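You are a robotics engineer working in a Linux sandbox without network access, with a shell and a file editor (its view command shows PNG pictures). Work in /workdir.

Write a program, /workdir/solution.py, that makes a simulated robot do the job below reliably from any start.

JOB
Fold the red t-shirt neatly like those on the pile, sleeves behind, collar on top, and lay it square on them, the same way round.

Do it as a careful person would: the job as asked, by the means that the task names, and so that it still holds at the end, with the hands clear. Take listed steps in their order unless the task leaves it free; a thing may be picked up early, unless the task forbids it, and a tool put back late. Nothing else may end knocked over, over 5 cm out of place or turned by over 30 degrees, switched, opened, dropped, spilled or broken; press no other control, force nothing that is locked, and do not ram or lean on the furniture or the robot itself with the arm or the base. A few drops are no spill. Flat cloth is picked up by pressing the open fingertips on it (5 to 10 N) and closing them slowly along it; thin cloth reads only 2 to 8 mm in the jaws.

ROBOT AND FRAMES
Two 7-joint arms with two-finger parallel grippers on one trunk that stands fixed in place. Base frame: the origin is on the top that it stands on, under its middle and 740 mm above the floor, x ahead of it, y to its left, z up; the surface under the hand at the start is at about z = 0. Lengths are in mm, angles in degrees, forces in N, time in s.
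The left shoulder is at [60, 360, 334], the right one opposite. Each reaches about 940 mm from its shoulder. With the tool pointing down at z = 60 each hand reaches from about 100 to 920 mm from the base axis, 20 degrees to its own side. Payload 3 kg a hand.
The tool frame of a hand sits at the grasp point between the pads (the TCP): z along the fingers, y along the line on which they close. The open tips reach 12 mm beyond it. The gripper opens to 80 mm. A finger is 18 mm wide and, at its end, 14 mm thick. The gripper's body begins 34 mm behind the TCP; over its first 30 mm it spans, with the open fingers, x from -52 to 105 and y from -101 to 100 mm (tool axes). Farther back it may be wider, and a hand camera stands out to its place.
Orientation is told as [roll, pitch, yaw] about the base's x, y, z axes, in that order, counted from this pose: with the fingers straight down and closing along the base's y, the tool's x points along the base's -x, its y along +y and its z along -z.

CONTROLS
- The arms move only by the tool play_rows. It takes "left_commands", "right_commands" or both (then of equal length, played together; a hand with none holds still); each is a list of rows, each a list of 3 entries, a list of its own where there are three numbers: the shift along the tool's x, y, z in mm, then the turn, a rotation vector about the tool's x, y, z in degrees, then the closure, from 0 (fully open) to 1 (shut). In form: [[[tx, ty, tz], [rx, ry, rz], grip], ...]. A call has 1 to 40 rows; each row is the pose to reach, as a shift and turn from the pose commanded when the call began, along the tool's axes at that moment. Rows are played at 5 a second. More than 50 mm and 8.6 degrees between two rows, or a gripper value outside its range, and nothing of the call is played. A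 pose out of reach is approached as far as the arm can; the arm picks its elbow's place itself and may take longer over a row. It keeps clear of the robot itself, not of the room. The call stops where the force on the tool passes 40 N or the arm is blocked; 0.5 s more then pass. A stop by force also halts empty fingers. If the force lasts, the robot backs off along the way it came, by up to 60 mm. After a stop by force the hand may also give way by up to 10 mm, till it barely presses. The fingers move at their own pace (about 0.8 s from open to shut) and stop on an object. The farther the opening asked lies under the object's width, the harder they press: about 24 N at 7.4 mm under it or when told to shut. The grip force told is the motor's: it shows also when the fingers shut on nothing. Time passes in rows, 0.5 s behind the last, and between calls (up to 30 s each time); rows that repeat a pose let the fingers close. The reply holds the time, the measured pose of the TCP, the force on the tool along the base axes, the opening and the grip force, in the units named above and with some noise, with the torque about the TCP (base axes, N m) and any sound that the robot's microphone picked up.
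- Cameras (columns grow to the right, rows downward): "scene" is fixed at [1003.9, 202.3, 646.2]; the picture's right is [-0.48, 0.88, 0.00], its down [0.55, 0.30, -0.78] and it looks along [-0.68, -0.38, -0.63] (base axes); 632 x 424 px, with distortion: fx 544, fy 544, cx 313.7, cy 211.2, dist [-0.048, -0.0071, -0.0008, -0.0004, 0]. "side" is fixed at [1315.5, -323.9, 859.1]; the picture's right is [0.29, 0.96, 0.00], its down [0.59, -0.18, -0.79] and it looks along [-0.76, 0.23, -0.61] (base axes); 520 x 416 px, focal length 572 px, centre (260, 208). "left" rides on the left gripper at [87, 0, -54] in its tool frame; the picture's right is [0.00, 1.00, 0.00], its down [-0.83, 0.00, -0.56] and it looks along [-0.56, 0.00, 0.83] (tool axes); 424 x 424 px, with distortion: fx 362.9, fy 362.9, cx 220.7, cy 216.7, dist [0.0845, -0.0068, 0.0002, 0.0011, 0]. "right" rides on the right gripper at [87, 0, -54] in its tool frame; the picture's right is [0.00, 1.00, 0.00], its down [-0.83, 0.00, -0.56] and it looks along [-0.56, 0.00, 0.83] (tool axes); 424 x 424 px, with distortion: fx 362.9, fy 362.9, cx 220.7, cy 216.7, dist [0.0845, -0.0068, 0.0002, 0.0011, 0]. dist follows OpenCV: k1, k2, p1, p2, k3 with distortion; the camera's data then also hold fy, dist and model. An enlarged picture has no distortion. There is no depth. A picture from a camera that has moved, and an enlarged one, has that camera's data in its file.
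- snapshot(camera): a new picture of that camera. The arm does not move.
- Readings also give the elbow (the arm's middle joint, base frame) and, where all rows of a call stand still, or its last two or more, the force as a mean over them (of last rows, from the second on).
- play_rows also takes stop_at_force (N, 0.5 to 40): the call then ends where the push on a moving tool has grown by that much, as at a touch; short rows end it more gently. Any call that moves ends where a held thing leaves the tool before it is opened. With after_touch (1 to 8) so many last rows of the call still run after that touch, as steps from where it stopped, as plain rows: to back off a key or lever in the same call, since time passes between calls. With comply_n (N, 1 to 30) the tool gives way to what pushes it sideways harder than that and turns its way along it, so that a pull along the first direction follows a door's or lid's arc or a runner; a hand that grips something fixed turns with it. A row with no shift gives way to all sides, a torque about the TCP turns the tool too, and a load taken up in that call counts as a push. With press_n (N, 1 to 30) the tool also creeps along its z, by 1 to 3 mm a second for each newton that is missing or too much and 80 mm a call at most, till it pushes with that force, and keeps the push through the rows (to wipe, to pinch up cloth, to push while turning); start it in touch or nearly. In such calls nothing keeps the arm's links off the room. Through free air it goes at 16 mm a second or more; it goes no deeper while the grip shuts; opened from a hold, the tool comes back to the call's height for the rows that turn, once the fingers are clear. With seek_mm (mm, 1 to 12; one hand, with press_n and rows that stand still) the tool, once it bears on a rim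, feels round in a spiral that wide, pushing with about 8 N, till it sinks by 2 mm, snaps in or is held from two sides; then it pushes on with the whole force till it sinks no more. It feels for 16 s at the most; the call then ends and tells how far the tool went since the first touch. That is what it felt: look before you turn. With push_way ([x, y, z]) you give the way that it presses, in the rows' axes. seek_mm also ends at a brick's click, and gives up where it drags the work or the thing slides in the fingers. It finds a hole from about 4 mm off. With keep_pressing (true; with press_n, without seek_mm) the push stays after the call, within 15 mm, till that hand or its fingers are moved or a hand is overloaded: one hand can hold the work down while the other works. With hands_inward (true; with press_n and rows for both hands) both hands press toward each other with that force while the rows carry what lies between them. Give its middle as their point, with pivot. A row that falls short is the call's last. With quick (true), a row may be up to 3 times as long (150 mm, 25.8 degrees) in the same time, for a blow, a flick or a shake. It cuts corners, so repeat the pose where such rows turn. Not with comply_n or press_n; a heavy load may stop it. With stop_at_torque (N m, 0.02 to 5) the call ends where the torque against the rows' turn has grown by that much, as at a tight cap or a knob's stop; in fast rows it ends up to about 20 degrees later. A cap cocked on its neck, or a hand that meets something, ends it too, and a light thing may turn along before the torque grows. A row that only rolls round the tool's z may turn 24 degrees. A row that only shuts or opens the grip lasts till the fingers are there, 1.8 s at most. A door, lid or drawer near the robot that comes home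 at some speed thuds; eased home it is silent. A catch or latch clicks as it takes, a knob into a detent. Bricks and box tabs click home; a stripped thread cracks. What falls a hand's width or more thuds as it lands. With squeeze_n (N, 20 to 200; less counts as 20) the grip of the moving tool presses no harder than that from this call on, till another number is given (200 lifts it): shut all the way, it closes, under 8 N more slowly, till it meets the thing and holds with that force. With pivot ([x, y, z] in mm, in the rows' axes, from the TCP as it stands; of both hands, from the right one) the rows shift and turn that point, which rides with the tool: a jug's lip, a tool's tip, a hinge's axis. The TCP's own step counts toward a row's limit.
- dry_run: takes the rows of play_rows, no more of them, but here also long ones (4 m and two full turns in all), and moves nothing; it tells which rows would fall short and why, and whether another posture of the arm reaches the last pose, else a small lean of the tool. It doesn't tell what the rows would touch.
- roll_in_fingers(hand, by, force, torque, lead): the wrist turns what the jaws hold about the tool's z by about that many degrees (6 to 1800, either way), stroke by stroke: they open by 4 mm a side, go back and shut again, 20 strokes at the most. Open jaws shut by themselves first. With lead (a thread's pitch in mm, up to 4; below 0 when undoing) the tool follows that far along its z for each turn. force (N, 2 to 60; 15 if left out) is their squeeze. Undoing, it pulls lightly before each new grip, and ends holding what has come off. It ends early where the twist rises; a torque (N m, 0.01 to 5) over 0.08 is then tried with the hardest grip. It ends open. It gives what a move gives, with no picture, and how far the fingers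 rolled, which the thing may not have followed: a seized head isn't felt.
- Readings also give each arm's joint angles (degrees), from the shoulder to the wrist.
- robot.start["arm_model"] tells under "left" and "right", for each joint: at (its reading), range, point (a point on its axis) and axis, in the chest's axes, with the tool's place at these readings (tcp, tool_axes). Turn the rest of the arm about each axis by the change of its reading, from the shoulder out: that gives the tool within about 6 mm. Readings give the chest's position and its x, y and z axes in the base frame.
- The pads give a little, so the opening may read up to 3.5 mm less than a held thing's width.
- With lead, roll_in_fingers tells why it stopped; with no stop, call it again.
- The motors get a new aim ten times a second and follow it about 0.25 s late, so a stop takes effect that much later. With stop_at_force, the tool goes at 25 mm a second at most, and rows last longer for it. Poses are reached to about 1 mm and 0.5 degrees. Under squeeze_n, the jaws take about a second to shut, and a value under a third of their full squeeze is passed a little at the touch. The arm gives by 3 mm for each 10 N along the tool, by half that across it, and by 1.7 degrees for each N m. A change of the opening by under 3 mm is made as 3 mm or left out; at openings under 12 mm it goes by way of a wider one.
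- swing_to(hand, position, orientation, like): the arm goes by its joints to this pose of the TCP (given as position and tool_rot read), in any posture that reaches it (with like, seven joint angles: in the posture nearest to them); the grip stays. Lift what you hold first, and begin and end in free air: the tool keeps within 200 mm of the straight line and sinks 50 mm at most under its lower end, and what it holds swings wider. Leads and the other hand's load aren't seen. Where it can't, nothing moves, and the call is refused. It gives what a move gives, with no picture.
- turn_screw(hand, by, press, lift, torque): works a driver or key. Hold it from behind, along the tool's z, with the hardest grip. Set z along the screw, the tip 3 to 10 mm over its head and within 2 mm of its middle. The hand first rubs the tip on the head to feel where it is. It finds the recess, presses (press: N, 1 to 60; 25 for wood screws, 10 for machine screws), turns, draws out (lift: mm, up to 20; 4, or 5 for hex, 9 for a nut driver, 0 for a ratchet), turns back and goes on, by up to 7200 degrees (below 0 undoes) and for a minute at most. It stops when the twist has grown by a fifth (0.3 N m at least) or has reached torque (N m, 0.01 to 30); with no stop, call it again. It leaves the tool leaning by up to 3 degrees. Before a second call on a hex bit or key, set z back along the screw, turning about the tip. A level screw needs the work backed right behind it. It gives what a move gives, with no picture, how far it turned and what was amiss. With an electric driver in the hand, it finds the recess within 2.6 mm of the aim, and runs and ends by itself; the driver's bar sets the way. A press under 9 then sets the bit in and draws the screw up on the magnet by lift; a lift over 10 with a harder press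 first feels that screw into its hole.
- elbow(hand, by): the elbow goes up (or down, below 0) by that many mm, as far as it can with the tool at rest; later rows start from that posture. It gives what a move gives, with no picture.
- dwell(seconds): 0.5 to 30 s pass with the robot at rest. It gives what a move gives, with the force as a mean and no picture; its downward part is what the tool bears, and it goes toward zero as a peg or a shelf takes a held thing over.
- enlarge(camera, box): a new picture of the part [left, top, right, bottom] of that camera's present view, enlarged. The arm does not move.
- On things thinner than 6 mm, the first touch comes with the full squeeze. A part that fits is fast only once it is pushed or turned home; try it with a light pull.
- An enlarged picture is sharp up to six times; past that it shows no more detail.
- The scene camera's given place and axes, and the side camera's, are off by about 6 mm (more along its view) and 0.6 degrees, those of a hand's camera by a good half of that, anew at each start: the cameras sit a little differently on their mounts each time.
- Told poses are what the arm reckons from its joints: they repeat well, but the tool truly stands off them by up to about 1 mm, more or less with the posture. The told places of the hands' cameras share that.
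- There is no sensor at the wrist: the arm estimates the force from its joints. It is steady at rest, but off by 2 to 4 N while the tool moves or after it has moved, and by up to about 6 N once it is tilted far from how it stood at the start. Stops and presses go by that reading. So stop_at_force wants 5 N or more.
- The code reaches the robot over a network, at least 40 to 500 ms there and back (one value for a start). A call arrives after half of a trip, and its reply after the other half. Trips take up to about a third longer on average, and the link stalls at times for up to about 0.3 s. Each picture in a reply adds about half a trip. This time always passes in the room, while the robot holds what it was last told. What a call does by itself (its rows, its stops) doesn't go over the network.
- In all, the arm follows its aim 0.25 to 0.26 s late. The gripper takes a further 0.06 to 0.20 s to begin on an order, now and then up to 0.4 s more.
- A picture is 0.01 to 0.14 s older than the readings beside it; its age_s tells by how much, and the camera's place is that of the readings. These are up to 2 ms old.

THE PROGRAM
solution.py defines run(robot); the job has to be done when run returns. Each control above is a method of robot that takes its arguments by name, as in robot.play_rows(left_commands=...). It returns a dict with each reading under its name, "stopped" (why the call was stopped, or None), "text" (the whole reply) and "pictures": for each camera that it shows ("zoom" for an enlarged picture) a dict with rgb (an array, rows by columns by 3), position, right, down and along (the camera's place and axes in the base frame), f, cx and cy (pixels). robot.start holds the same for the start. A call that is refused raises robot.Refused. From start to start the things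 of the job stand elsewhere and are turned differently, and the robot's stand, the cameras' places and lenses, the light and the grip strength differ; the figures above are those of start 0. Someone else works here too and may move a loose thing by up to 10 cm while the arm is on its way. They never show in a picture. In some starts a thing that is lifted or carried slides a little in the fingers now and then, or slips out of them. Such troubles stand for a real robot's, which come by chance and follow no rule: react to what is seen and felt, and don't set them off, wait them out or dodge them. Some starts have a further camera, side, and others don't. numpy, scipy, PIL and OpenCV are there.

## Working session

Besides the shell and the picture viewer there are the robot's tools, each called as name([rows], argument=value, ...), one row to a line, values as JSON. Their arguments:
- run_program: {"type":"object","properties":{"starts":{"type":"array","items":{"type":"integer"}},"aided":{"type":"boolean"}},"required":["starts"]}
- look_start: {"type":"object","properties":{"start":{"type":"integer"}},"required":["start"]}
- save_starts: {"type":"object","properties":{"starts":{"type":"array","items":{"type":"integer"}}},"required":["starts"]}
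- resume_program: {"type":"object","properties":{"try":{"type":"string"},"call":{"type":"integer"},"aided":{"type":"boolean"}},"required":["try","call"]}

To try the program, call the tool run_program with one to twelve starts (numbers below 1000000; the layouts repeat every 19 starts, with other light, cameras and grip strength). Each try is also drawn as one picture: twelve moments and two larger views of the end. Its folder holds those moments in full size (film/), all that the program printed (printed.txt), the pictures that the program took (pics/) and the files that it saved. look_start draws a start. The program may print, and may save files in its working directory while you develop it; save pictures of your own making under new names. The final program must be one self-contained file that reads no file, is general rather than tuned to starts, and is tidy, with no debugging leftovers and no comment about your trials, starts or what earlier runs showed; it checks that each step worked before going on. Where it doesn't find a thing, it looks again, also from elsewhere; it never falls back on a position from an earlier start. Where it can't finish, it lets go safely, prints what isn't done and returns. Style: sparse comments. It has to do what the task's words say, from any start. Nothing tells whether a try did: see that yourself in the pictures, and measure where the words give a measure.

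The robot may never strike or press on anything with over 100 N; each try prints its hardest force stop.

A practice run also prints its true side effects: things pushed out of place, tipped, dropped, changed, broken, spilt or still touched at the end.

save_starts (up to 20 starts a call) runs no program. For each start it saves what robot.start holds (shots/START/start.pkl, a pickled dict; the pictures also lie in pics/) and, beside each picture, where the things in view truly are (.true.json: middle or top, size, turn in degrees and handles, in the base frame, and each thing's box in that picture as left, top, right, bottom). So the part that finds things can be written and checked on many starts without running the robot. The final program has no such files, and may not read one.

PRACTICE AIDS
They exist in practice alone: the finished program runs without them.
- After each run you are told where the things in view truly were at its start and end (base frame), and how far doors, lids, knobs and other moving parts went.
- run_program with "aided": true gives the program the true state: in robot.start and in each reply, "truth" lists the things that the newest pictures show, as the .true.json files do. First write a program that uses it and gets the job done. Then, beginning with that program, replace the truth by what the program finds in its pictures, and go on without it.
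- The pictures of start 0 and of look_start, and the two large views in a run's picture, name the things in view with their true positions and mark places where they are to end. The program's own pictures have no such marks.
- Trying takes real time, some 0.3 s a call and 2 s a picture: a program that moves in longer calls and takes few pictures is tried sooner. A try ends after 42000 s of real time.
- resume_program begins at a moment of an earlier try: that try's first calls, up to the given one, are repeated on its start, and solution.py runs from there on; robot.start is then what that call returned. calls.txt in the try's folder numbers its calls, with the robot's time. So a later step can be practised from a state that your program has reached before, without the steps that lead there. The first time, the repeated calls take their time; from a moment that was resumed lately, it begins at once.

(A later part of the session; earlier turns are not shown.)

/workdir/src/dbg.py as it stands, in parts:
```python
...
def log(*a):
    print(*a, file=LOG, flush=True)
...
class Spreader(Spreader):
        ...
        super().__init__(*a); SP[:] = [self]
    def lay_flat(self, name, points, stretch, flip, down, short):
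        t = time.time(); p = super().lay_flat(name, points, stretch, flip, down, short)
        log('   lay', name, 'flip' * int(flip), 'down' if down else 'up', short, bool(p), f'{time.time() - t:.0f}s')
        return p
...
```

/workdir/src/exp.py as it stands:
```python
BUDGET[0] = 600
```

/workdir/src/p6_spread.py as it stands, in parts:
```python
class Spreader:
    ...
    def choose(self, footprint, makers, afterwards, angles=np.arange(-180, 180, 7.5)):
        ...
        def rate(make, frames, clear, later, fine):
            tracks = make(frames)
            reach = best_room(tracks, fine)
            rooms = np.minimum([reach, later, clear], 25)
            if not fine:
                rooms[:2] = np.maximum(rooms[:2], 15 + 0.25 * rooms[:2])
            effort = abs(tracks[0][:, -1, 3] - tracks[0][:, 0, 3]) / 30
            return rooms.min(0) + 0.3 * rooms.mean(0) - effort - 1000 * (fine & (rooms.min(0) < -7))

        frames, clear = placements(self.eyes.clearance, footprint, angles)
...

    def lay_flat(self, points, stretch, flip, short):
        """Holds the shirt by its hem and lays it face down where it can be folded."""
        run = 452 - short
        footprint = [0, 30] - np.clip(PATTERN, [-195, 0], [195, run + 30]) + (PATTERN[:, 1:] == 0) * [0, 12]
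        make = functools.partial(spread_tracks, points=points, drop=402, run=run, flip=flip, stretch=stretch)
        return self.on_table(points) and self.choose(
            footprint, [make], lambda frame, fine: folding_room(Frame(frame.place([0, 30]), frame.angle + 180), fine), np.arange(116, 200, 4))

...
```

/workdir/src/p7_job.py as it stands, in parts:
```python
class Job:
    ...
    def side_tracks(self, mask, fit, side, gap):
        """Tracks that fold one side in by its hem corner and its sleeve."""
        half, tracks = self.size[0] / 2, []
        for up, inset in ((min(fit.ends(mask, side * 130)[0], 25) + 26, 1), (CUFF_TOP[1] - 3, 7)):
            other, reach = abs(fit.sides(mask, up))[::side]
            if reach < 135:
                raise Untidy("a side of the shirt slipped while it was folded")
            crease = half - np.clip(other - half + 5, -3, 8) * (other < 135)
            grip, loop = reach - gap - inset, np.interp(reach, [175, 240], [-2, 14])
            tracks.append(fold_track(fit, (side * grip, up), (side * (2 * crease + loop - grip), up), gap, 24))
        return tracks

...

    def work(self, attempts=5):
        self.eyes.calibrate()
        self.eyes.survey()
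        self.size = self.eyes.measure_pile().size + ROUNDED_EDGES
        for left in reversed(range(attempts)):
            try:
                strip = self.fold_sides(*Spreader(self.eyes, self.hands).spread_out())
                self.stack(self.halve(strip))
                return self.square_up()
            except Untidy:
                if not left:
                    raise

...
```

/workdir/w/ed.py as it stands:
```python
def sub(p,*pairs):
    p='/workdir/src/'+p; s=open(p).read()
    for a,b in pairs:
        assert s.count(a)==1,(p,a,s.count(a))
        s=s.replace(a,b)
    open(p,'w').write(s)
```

View /workdir/w/a.jpg

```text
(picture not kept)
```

```bash
cd /workdir; cat w/t31.py; python w/t31.py 025; python w/t31.py 017
```

```text
exec(open('/workdir/w/lib.py').read())
rows=[]
for d in sorted(glob.glob(f'/workdir/runs/{sys.argv[1]}_*')):
    s=d.split('start')[-1]
    L=[l for l in open(d+'/log.txt') if not l.startswith(' #')]
    for i,l in enumerate(L):
        if l.startswith('== look'): k=int(l.split()[2])
        if l.startswith('   side') and 'failed' not in L[i+2]:
            m=re.match(r'   side (-?1) (\[.*?\]) (-?\d+) (.*)',l); side=int(m.group(1)); F=Frame(eval(m.group(2)),int(m.group(3)))
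            P=eval(L[i+1][L[i+1].index('{'):]); 
            j=i+2
            while L[j+1].startswith('== look'): j+=1
            k2=int(L[j].split()[2])
            a,b=(View(look(sys.argv[1],s,q)['pic'],8).shirt for q in (k,k2))
            F=Fit(Shape(a),F.origin,F.angle); G=refit(b,F)
            out=[]
            for p in sorted(P.values(),key=lambda p:F.local(np.array(p[0]))[1]):
                st,en=F.local(np.array(p)); up=st[1]
                reach=abs(F.sides(a,up))[::side][1]
                out.append(f'up{up:4.0f} reach{reach:4.0f} start{side*st[0]:4.0f} end{side*en[0]:4.0f} -> edge(table){abs(F.sides(b,up))[::side][1]:4.0f} (fit){abs(G.sides(b,up))[::side][1]:4.0f} other moved{(abs(F.sides(b,up))[::side][0]-abs(F.sides(a,up))[::side][0]):3.0f} |')
            print(s,k,f'{side:2d}',*out,'mid',*[round(abs(F.sides(b,y))[::side][1]) for y in (130,250,385)])
57 19  1 up  39 reach 152 start 139 end  58 -> edge(table) 103 (fit) 100 other moved -2 | up 336 reach 189 start 170 end  36 -> edge(table)  89 (fit)  90 other moved  6 | mid 98 92 87
57 21 -1 up  32 reach 156 start 142 end  41 -> edge(table)  77 (fit)  76 other moved  2 | up 336 reach 197 start 177 end  23 -> edge(table)  91 (fit)  88 other moved 14 | mid 85 91 91
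58 12  1 up  48 reach 156 start 141 end  56 -> edge(table)  66 (fit)  66 other moved  8 | up 337 reach 198 start 178 end  29 -> edge(table)  89 (fit)  92 other moved  0 | mid 80 88 85
58 13 -1 up  51 reach 156 start 140 end  65 -> edge(table)  99 (fit)  70 other moved  4 | up 337 reach 177 start 156 end  38 -> edge(table)  78 (fit)  82 other moved  6 | mid 97 86 76
58 21  1 up  48 reach 156 start 141 end  59 -> edge(table)  94 (fit)  88 other moved  2 | up 340 reach 189 start 170 end  30 -> edge(table)  82 (fit)  81 other moved  4 | mid 91 86 83
58 22 -1 up  29 reach 157 start 142 end  56 -> edge(table)  99 (fit)  95 other moved  0 | up 337 reach 230 start 208 end  10 -> edge(table) 100 (fit)  88 other moved 12 | mid 102 106 99
62 11  1 up  27 reach 161 start 147 end  51 -> edge(table)  92 (fit)  89 other moved  0 | up 338 reach 200 start 181 end  24 -> edge(table)  95 (fit)  94 other moved  0 | mid 93 93 92
62 12 -1 up  24 reach 157 start 142 end  52 -> edge(table)  77 (fit)  80 other moved  1 | up 337 reach 247 start 227 end -23 -> edge(table)  80 (fit)  77 other moved  3 | mid 81 82 76
64 15  1 up  43 reach 156 start 141 end  58 -> edge(table)  95 (fit)  97 other moved  2 | up 340 reach 177 start 157 end  37 -> edge(table)  90 (fit)  84 other moved  1 | mid 98 93 91
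64 16 -1 up  29 reach 155 start 141 end  44 -> edge(table)  84 (fit)  76 other moved  2 | up 337 reach 198 start 177 end  30 -> edge(table)  90 (fit)  83 other moved -1 | mid 92 90 90
64 26  1 up  48 reach 159 start 144 end  53 -> edge(table)  95 (fit)  92 other moved  2 | up 340 reach 227 start 206 end   3 -> edge(table) 100 (fit)  96 other moved  8 | mid 94 94 101
64 27 -1 up  30 reach 157 start 143 end  44 -> edge(table)  84 (fit)  45 other moved  2 | up 336 reach 231 start 210 end -13 -> edge(table)  79 (fit)  66 other moved  7 | mid 88 84 76
65 15  1 up  28 reach 157 start 144 end  55 -> edge(table)  84 (fit)  83 other moved -2 | up 335 reach 192 start 173 end  32 -> edge(table)  89 (fit)  77 other moved  0 | mid 89 89 88
65 16 -1 up  34 reach 156 start 142 end  62 -> edge(table)  91 (fit) 101 other moved  2 | up 337 reach 196 start 175 end  35 -> edge(table)  88 (fit)  87 other moved  5 | mid 95 91 89
66 14  1 up  47 reach 157 start 142 end  58 -> edge(table)  81 (fit)  83 other moved  2 | up 338 reach 220 start 199 end  13 -> edge(table)  94 (fit)  91 other moved  4 | mid 87 92 99
66 15 -1 up  33 reach 157 start 142 end  63 -> edge(table)  97 (fit)  70 other moved  2 | up 336 reach 222 start 201 end   8 -> edge(table)  72 (fit)  79 other moved 32 | mid 92 82 65
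67 12  1 up  29 reach 152 start 138 end  60 -> edge(table)  67 (fit)  69 other moved  2 | up 337 reach 238 start 221 end  -2 -> edge(table)  85 (fit)  72 other moved  0 | mid 78 83 87
67 13 -1 up  30 reach 151 start 136 end  64 -> edge(table)  75 (fit)  50 other moved  4 | up 326 reach 243 start 221 end  18 -> edge(table)  87 (fit)  84 other moved 16 | mid 89 90 82
74 14  1 up  38 reach 157 start 144 end  59 -> edge(table)  91 (fit)  87 other moved -3 | up 340 reach 201 start 181 end  21 -> edge(table)  84 (fit)  81 other moved -1 | mid 93 88 81
74 15 -1 up  33 reach 156 start 142 end  60 -> edge(table)  89 (fit)  93 other moved -2 | up 337 reach 192 start 171 end  38 -> edge(table)  86 (fit)  84 other moved  1 | mid 92 90 82
78 13  1 up  25 reach 154 start 140 end  58 -> edge(table)  56 (fit)  57 other moved -3 | up 336 reach 219 start 205 end  12 -> edge(table)  82 (fit)  76 other moved  0 | mid 77 79 83
78 14 -1 up  32 reach 156 start 141 end  66 -> edge(table) 116 (fit) 101 other moved  1 | up 337 reach 196 start 175 end  36 -> edge(table) 107 (fit) 108 other moved 14 | mid 114 111 110
89 12  1 up  30 reach 154 start 139 end  62 -> edge(table) 108 (fit) 108 other moved -2 | up 337 reach 194 start 175 end  31 -> edge(table)  94 (fit)  93 other moved -4 | mid 101 95 93
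89 13 -1 up  32 reach 156 start 141 end  45 -> edge(table)  92 (fit)  94 other moved  2 | up 337 reach 196 start 175 end  27 -> edge(table)  94 (fit)  94 other moved  2 | mid 94 96 92
89 25  1 up  29 reach 152 start 138 end  62 -> edge(table)  97 (fit)  95 other moved -0 | up 336 reach 249 start 230 end  -9 -> edge(table) 101 (fit)  99 other moved  0 | mid 101 101 103
89 27 -1 up  29 reach 154 start 139 end  52 -> edge(table)  63 (fit)  81 other moved  4 | up 337 reach 200 start 179 end  13 -> edge(table)  76 (fit)  90 other moved  9 | mid 79 80 72
30 10  1 up  43 reach 154 start 141 end  59 -> edge(table)  85 (fit)  82 other moved  1 | up 340 reach 187 start 167 end  32 -> edge(table)  78 (fit)  72 other moved  1 | mid 86 81 78
30 11 -1 up  28 reach 156 start 141 end  62 -> edge(table)  97 (fit)  94 other moved  1 | up 336 reach 223 start 202 end  15 -> edge(table)  72 (fit)  78 other moved 20 | mid 91 79 67
30 21  1 up  34 reach 153 start 140 end  60 -> edge(table)  79 (fit)  78 other moved  2 | up 338 reach 234 start 216 end   1 -> edge(table)  93 (fit)  81 other moved  2 | mid 86 90 92
30 22 -1 up  34 reach 159 start 143 end  57 -> edge(table)  99 (fit)  22 other moved  2 | up 326 reach 214 start 195 end  34 -> edge(table)  98 (fit)  23 other moved 12 | mid 103 103 95
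31 12  1 up  41 reach 153 start 139 end  56 -> edge(table)  86 (fit)  84 other moved  0 | up 337 reach 190 start 170 end  35 -> edge(table)  88 (fit)  87 other moved  2 | mid 88 92 84
31 13 -1 up  34 reach 159 start 143 end  59 -> edge(table)  77 (fit)  82 other moved -3 | up 336 reach 196 start 175 end  31 -> edge(table)  89 (fit)  87 other moved  2 | mid 89 90 88
33 10  1 up  24 reach 162 start 146 end  54 -> edge(table)  79 (fit)  79 other moved -4 | up 337 reach 214 start 193 end  17 -> edge(table)  87 (fit)  86 other moved  0 | mid 100 98 91
33 11 -1 up  26 reach 155 start 141 end  66 -> edge(table) 102 (fit) 101 other moved  0 | up 337 reach 243 start 222 end  -2 -> edge(table)  94 (fit)  97 other moved  9 | mid 102 98 89
33 19  1 up  25 reach 155 start 142 end  58 -> edge(table)  81 (fit)  82 other moved  2 | up 337 reach 238 start 220 end  -3 -> edge(table)  95 (fit)  91 other moved  2 | mid 91 97 100
33 20 -1 up  27 reach 141 start 127 end  80 -> edge(table)  98 (fit)  84 other moved  4 | up 337 reach 246 start 225 end -11 -> edge(table)  97 (fit)  87 other moved  2 | mid 101 98 97
34 10  1 up  27 reach 157 start 143 end  51 -> edge(table)  74 (fit)  75 other moved -2 | up 336 reach 198 start 180 end  22 -> edge(table)  90 (fit)  79 other moved  0 | mid 85 88 88
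34 11 -1 up  29 reach 155 start 140 end  61 -> edge(table)  65 (fit)  68 other moved  5 | up 337 reach 199 start 179 end  27 -> edge(table)  92 (fit)  83 other moved  3 | mid 81 91 91
35 15  1 up  31 reach 160 start 146 end  59 -> edge(table)  93 (fit)  93 other moved -3 | up 340 reach 183 start 164 end  34 -> edge(table)  88 (fit)  82 other moved -1 | mid 93 91 87
35 16 -1 up  32 reach 157 start 142 end  53 -> edge(table)  89 (fit)  91 other moved  0 | up 337 reach 204 start 184 end  31 -> edge(table)  88 (fit)  85 other moved  1 | mid 94 89 86
38 11  1 up  40 reach 151 start 137 end  60 -> edge(table)  61 (fit)  58 other moved  2 | up 338 reach 188 start 168 end  33 -> edge(table)  84 (fit)  82 other moved -1 | mid 75 81 85
38 12 -1 up  52 reach 158 start 143 end  61 -> edge(table)  97 (fit)  70 other moved  6 | up 338 reach 184 start 163 end  42 -> edge(table)  93 (fit)  86 other moved  1 | mid 99 96 91
38 22  1 up  43 reach 157 start 144 end  54 -> edge(table)  82 (fit)  80 other moved -1 | up 341 reach 197 start 178 end  24 -> edge(table)  92 (fit)  85 other moved  2 | mid 87 91 92
38 23 -1 up  32 reach 156 start 142 end  62 -> edge(table)  94 (fit)  80 other moved  1 | up 337 reach 197 start 178 end  30 -> edge(table)  88 (fit)  79 other moved  3 | mid 94 89 86
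41 19  1 up  29 reach 150 start 137 end  61 -> edge(table)  78 (fit)  75 other moved -0 | up 337 reach 228 start 209 end  10 -> edge(table) 100 (fit)  93 other moved  0 | mid 86 95 103
41 20 -1 up  45 reach 157 start 142 end  64 -> edge(table)  85 (fit)  67 other moved  2 | up 335 reach 208 start 187 end  22 -> edge(table)  96 (fit)  90 other moved  0 | mid 97 102 92
42 12  1 up  48 reach 155 start 142 end  53 -> edge(table)  84 (fit)  89 other moved  3 | up 337 reach 190 start 170 end  36 -> edge(table)  89 (fit)  85 other moved  4 | mid 89 88 91
42 13 -1 up  30 reach 155 start 140 end  54 -> edge(table)  87 (fit)  89 other moved  0 | up 338 reach 204 start 184 end  24 -> edge(table)  95 (fit)  96 other moved  7 | mid 94 96 93
44 13  1 up  40 reach 155 start 139 end  61 -> edge(table)  84 (fit)  81 other moved -6 | up 341 reach 178 start 157 end  38 -> edge(table)  88 (fit)  86 other moved  0 | mid 85 87 89
44 14 -1 up  28 reach 155 start 140 end  65 -> edge(table)  91 (fit)  85 other moved  0 | up 337 reach 188 start 168 end  42 -> edge(table)  99 (fit)  89 other moved  1 | mid 101 97 94
48 12  1 up  46 reach 154 start 140 end  59 -> edge(table)  92 (fit)  90 other moved -2 | up 342 reach 194 start 174 end  22 -> edge(table)  87 (fit)  78 other moved  0 | mid 93 90 85
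48 13 -1 up  34 reach 155 start 141 end  52 -> edge(table)  63 (fit)  78 other moved 14 | up 331 reach 220 start 198 end  26 -> edge(table)  83 (fit)  80 other moved 13 | mid 76 83 82
56 19  1 up  29 reach 156 start 141 end  58 -> edge(table)  86 (fit)  85 other moved -4 | up 336 reach 220 start 199 end  13 -> edge(table)  95 (fit)  91 other moved -2 | mid 97 95 94
56 20 -1 up  31 reach 156 start 142 end  65 -> edge(table)  77 (fit)  69 other moved  2 | up 336 reach 192 start 171 end  31 -> edge(table)  81 (fit)  74 other moved  0 | mid 85 86 79
59 13  1 up  31 reach 155 start 141 end  58 -> edge(table)  84 (fit)  83 other moved  2 | up 337 reach 186 start 166 end  37 -> edge(table)  83 (fit)  79 other moved  0 | mid 88 86 83
59 14 -1 up  29 reach 155 start 140 end  67 -> edge(table)  71 (fit)  77 other moved  2 | up 337 reach 203 start 181 end  34 -> edge(table)  88 (fit)  85 other moved  2 | mid 81 92 92
```

```bash
cd /workdir; cat > /tmp/e3.py <<'EOF'
exec(open('/workdir/w/ed.py').read())
sub('p6_spread.py',
 ('''            effort = abs(tracks[0][:, -1, 3] - tracks[0][:, 0, 3]) / 30
            return rooms.min(0) + 0.3 * rooms.mean(0) - effort - 1000 * (fine & (rooms.min(0) < -7))
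''','''            turn = abs(tracks[0][:, -1, 3] - tracks[0][:, 0, 3])
            return rooms.min(0) + 0.3 * rooms.mean(0) - turn / 30 - 1000 * (fine & (rooms.min(0) < -7) | (turn > 140))
'''))
sub('p7_job.py',("half, tracks = self.size[0] / 2, []","half, tracks = self.size[0] / 2 - 2, []"),("attempts=5","attempts=7"))
EOF
python /tmp/e3.py; for a in 025_start58:14 017_start41:22 016_start24:28 025_start64:28 016_start28:20; do echo "## $a"; awk -v k="== look ${a#*:} " 'index($0,k){f=1;print;next} f&&/== look/{exit} f' runs/${a%:*}/log.txt | grep -v 'travel\|press' | cut -c1-520; done
```

```text
## 025_start58:14
== look 14 shirt call98 t257 0.5 40.0
   strip [451, 17] 3 [188, 434] 0.899 [[-88, 77], [-93, 87], [-90, 89], [-92, 84], [-92, 78]]
>> carry halve 16 {'l': [[630, 101, 14, -87, -4], [240, 87, 33, -90, 6]], 'r': [[638, -41, 14, 93, -4], [246, -62, 33, 93, -4]]}
 #99 rise elbow[18, 375, 658] R3008 t258.8 l[431, 500] z260.7 w78.4 F1 ['left hand out of reach, approached as far as the arm can: row 1']
 #101 pinch n6 R3038 t264.7 l[630, 101] z22.9 w30.5 F2 r[638, -40] z22.7 w30.5 F2 
 #104 pinch n6 R3144 t269.9 l[610, 100] z18.4 w3.5 F3 r[618, -41] z18.4 w3.1 F2 
   halfgrip [-4, 4] [3.5, 3.1]
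 #105 carry n19 R3246 t274.4 l[240, 87] z33.0 w3.5 F1 r[246, -61] z33.6 w3.1 F1 
 #106 let_go n10 R3303 t277.0 l[205, 86] z109.6 w30.5 F-0 r[211, -63] z109.6 w30.3 F0 
## 017_start41:22
== look 22 shirt call184 t517 0.52 46.0
   measured [383, 20] -1 [199, 427] 0.883 bulge 5 True 0.0 [[-74, 88], [-93, 92], [-97, 93], [-90, 97]]
   strip [383, 20] -1 [199, 427] 0.883 [[-72, 89], [-90, 90], [-99, 91], [-93, 95], [-88, 98]]
>> carry halve 13 {'l': [[570, 85, 14, -91, -8], [175, 97, 33, -91, 6]], 'r': [[554, -65, 14, 89, -8], [183, -59, 33, 89, -3]]}
 #186 pinch n6 R7397 t523.6 l[570, 85] z23.3 w30.0 F2 r[554, -66] z23.6 w30.4 F1 
 #188 pinch n6 R7482 t527.9 l[550, 84] z20.6 w2.2 F1 r[534, -65] z19.9 w2.8 F1 
 #189 carry n19 R7559 t532.4 l[175, 97] z35.0 w2.2 F2 r[183, -59] z33.4 w2.7 F1 
 #190 let_go n10 R7617 t535.2 l[139, 98] z110.6 w29.5 F-0 r[148, -59] z109.1 w30.0 F-0 
## 016_start24:28
== look 28 shirt call226 t572 0.48 41.0
   strip [417, 29] 14 [177, 437] 0.893 [[-87, 88], [-88, 87], [-85, 82], [-83, 78], [-81, 75]]
>> carry halve 8 {'l': [[584, 141, 14, -76, -8], [207, 50, 33, -79, -3]], 'r': [[617, 9, 14, 104, -8], [240, -88, 33, 107, -2]]}
 #228 pinch n6 R6831 t579.6 l[584, 141] z23.3 w29.8 F0 r[617, 9] z22.8 w29.4 F1 
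 #230 pinch n6 R6882 t583.1 l[565, 134] z18.9 w4.4 F-1 r[598, 6] z18.3 w2.9 F0 
 #231 carry n19 R6957 t587.7 l[207, 51] z33.6 w4.4 F1 r[240, -88] z33.5 w2.9 F1 
 #232 let_go n10 R6996 t590.8 l[163, 41] z82.9 w29.8 F-2 r[196, -99] z67.2 w29.9 F2 !!['right hand out of reach, approached as far as the arm can: row 8 (row 8: joint 4 at its end (1 is at the shoulder); short by 17.0 mm and 0.0 degrees)']
 #233 rise n3 R6997 t591.6 l[163, 40] z89.5 w29.8 F-2 r[196, -99] z67.2 w29.9 F2 !!['right hand out of reach, approached as far as the arm can: row 1 (row 1: joint 4 at its end (1 is at the shoulder); short by 12.0 mm and 0.0 degrees)']
 #234 rise n3 R6999 t592.4 l[163, 40] z89.6 w29.8 F-2 r[196, -99] z67.2 w29.9 F3 !!['right hand out of reach, approached as far as the arm can: row 1 (row 1: joint 4 at its end (1 is at the shoulder); short by 12.0 mm and 0.0 degrees)']
 #235 rise n5 R7001 t594.1 l[163, 41] z99.0 w29.8 F-2 r[196, -98] z99.6 w29.9 F2 
 #236 rise elbow[150, -376, 648] R7003 t595.0 r[196, -98] z99.5 w29.9 F2 ['right hand out of reach, approached as far as the arm can: row 1']
## 025_start64:28
== look 28 shirt call197 t566 0.52 41.0
   strip [462, -49] -10 [188, 431] 0.917 [[-89, 92], [-94, 86], [-91, 87], [-87, 93], [-85, 93]]
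>> carry halve 20 {'l': [[662, -12, 14, -100, -4], [267, 66, 33, -99, 2]], 'r': [[616, -159, 14, 80, -4], [258, -94, 33, 80, -1]]}
 #198 rise elbow[13, -344, 657] R6204 t568.4 r[381, 31] z503.5 w78.1 F-0 ['right hand out of reach, approached as far as the arm can: row 1']
 #200 pinch n6 R6240 t575.4 l[662, -12] z23.1 w30.0 F1 r[616, -158] z22.8 w30.0 F1 
 #203 pinch n6 R6338 t581.2 l[643, -9] z17.7 w3.2 F-1 r[597, -155] z18.1 w4.2 F0 
   halfgrip [-4, 4] [3.2, 4.2]
 #204 carry n19 R6424 t586.1 l[267, 67] z32.9 w3.0 F2 r[257, -93] z32.4 w3.6 F3 
 #205 let_go n10 R6477 t589.7 l[233, 74] z108.7 w30.2 F-2 r[223, -87] z108.4 w29.6 F-1 
## 016_start28:20
== look 20 shirt call138 t379 0.47 40.0
   strip [456, -77] -16 [177, 428] 0.899 [[-61, 79], [-83, 85], [-87, 87], [-83, 86], [-80, 87]]
>> carry halve 18 {'l': [[651, -67, 14, -106, -8], [281, 42, 33, -106, -10]], 'r': [[608, -196, 14, 74, -8], [245, -96, 33, 74, 3]]}
 #139 rise elbow[3, -391, 654] R4917 t381.0 r[372, -17] z503.9 w79.6 F1 ['right hand out of reach, approached as far as the arm can: row 1']
 #141 pinch n6 R4953 t387.8 l[650, -67] z22.7 w29.8 F-0 r[608, -197] z23.2 w29.4 F3 
 #143 pinch n6 R5046 t391.4 l[632, -63] z18.1 w2.1 F1 r[590, -190] z21.7 w0.0 F1 
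 #144 let_go n10 R5108 t394.7 l[631, -63] z93.7 w30.0 F-0 r[589, -190] z97.8 w30.0 F-0 
 !! carry failed
 #145 rise elbow[322, 248, 494] R5111 t395.8 l[631, -63] z93.3 w30.0 F-1 ['left hand out of reach, approached as far as the arm can: row 1']
```

```bash
cd /workdir; echo 'BUDGET[0] = 480' > src/exp.py; cat src/p*.py src/dbg.py src/exp.py > solution.py; mkdir -p /tmp/m && cd /tmp/m && timeout 550 python /workdir/w/mock.py 0 2>&1 | tail -15; tail -5 /tmp/m/log.txt | cut -c1-200; cd /workdir; python w/t24.py 025 86:18 017/48:12 2>&1 | cut -c1-250
```

```text
  File "/workdir/solution.py", line 1383, in work
    super().work(); log('DONE')
    ~~~~~~~~~~~~^^
  File "/workdir/solution.py", line 1249, in work
    strip = self.fold_sides(*Spreader(self.eyes, self.hands).spread_out())
                             ~~~~~~~~~~~~~~~~~~~~~~~~~~~~~~~~~~~~~~~~~~^^
  File "/workdir/solution.py", line 1096, in spread_out
    tried = list(itertools.islice(feasible, 1 + self.misses // 2))
  File "/workdir/solution.py", line 1095, in <genexpr>
    feasible = (move for move in self.moves(view, fits) if move[1])
                                 ~~~~~~~~~~^^^^^^^^^^^^
  File "/workdir/solution.py", line 1071, in moves
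    yield "hem", self.lay_flat(*grip, 0) or self.lay_flat(*grip, 25)
                 ~~~~~~~~~~~~~^^^^^^^^^^
TypeError: Spreader.lay_flat() missing 2 required positional arguments: 'down' and 'short'
86:18 flat False up False 130 0.56 0- 25- swap 18 {'l': [[560, -86, 14, -140], [166, 56, 21, -5]], 'r': [[354, -260, 14, 40], [440, 32, 21, 175]]} 8
     then ['0+'] (5, {'r': [[166, 56, 14, -5], [117, -70, 21, 38]], 'l': [[440, 32, 14, -185], [294, 140, 21, -130]]})
48:12 flat True up False 128 0.48 0- 25- swap 14 {'l': [[540, -148, 14, -142], [205, 3, 21, -10]], 'r': [[326, -318, 14, 38], [478, -45, 21, 170]]} 9
     then ['0+'] (4, {'r': [[205, 3, 14, -10], [117, -71, 21, 38]], 'l': [[478, -45, 14, -190], [295, 141, 21, -130]]})tail: cannot open '/tmp/m/log.txt' for reading: No such file or directory
```

```bash
cd /workdir; python - <<'EOF'
exec(open('/workdir/w/ed.py').read())
sub('dbg.py',("def lay_flat(self, name, points, stretch, flip, down, short):","def lay_flat(self, points, stretch, flip, short):"),
("super().lay_flat(name, points, stretch, flip, down, short)","super().lay_flat(points, stretch, flip, short)"),
("log('   lay', name, 'flip' * int(flip), 'down' if down else 'up', short,","log('   lay', 'flip' * int(flip), round(stretch), short,"))
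EOF
cat src/p*.py src/dbg.py src/exp.py > solution.py; cd /tmp/m && timeout 550 python /workdir/w/mock.py 0 2>&1 | tail -15
```

```text
>> carry halve 22 {'l': [[646, 73, 14, -90, -4], [271, 76, 33, -93, 5]], 'r': [[648, -71, 14, 90, -4], [270, -74, 33, 90, -4]]}
== look 14 shirt call91 t226
   measured [355, 1] 0 [176, 221] 0.952 bulge 0 True 2384.0 [[-87, 87], [-87, 87], [-87, 87], [-87, 87]]
== look 15 pile call95 t229
>> slide [[355, 1, 14, 0], [618, -183, 14, 90]]
== look 16 shirt call102 t245
   measured [618, -177] 90 [174, 219] 0.958 bulge 0 True 2352.0 [[-86, 86], [-86, 86], [-86, 86], [-86, 86]]
== look 17 pile call104 t247
>> carry stack 38 {'r': [[618, -280, 17, 0, 0], [618, -538, 75, 0, 0]]}
== look 18 shirt call112 t266
   measured [617, -450] 90 [176, 222] 0.96 bulge 0 True 2436.0 [[-87, 87], [-87, 87], [-87, 87], [-87, 87]]
== look 19 shirt call123 t284
   measured [618, -449] 90 [178, 220] 0.958 bulge 0 True 2392.0 [[-88, 88], [-88, 88], [-88, 88], [-88, 88]]
DONE
 #126 travel n14 R32 t287.5 l[430, 500] z260.0 w80.0 F0 r[430, -500] z260.0 w80.0 F0 
```

```bash
cd /workdir; mkdir -p old/026; cp src/*.py old/026/
```

```text
(no output)
```

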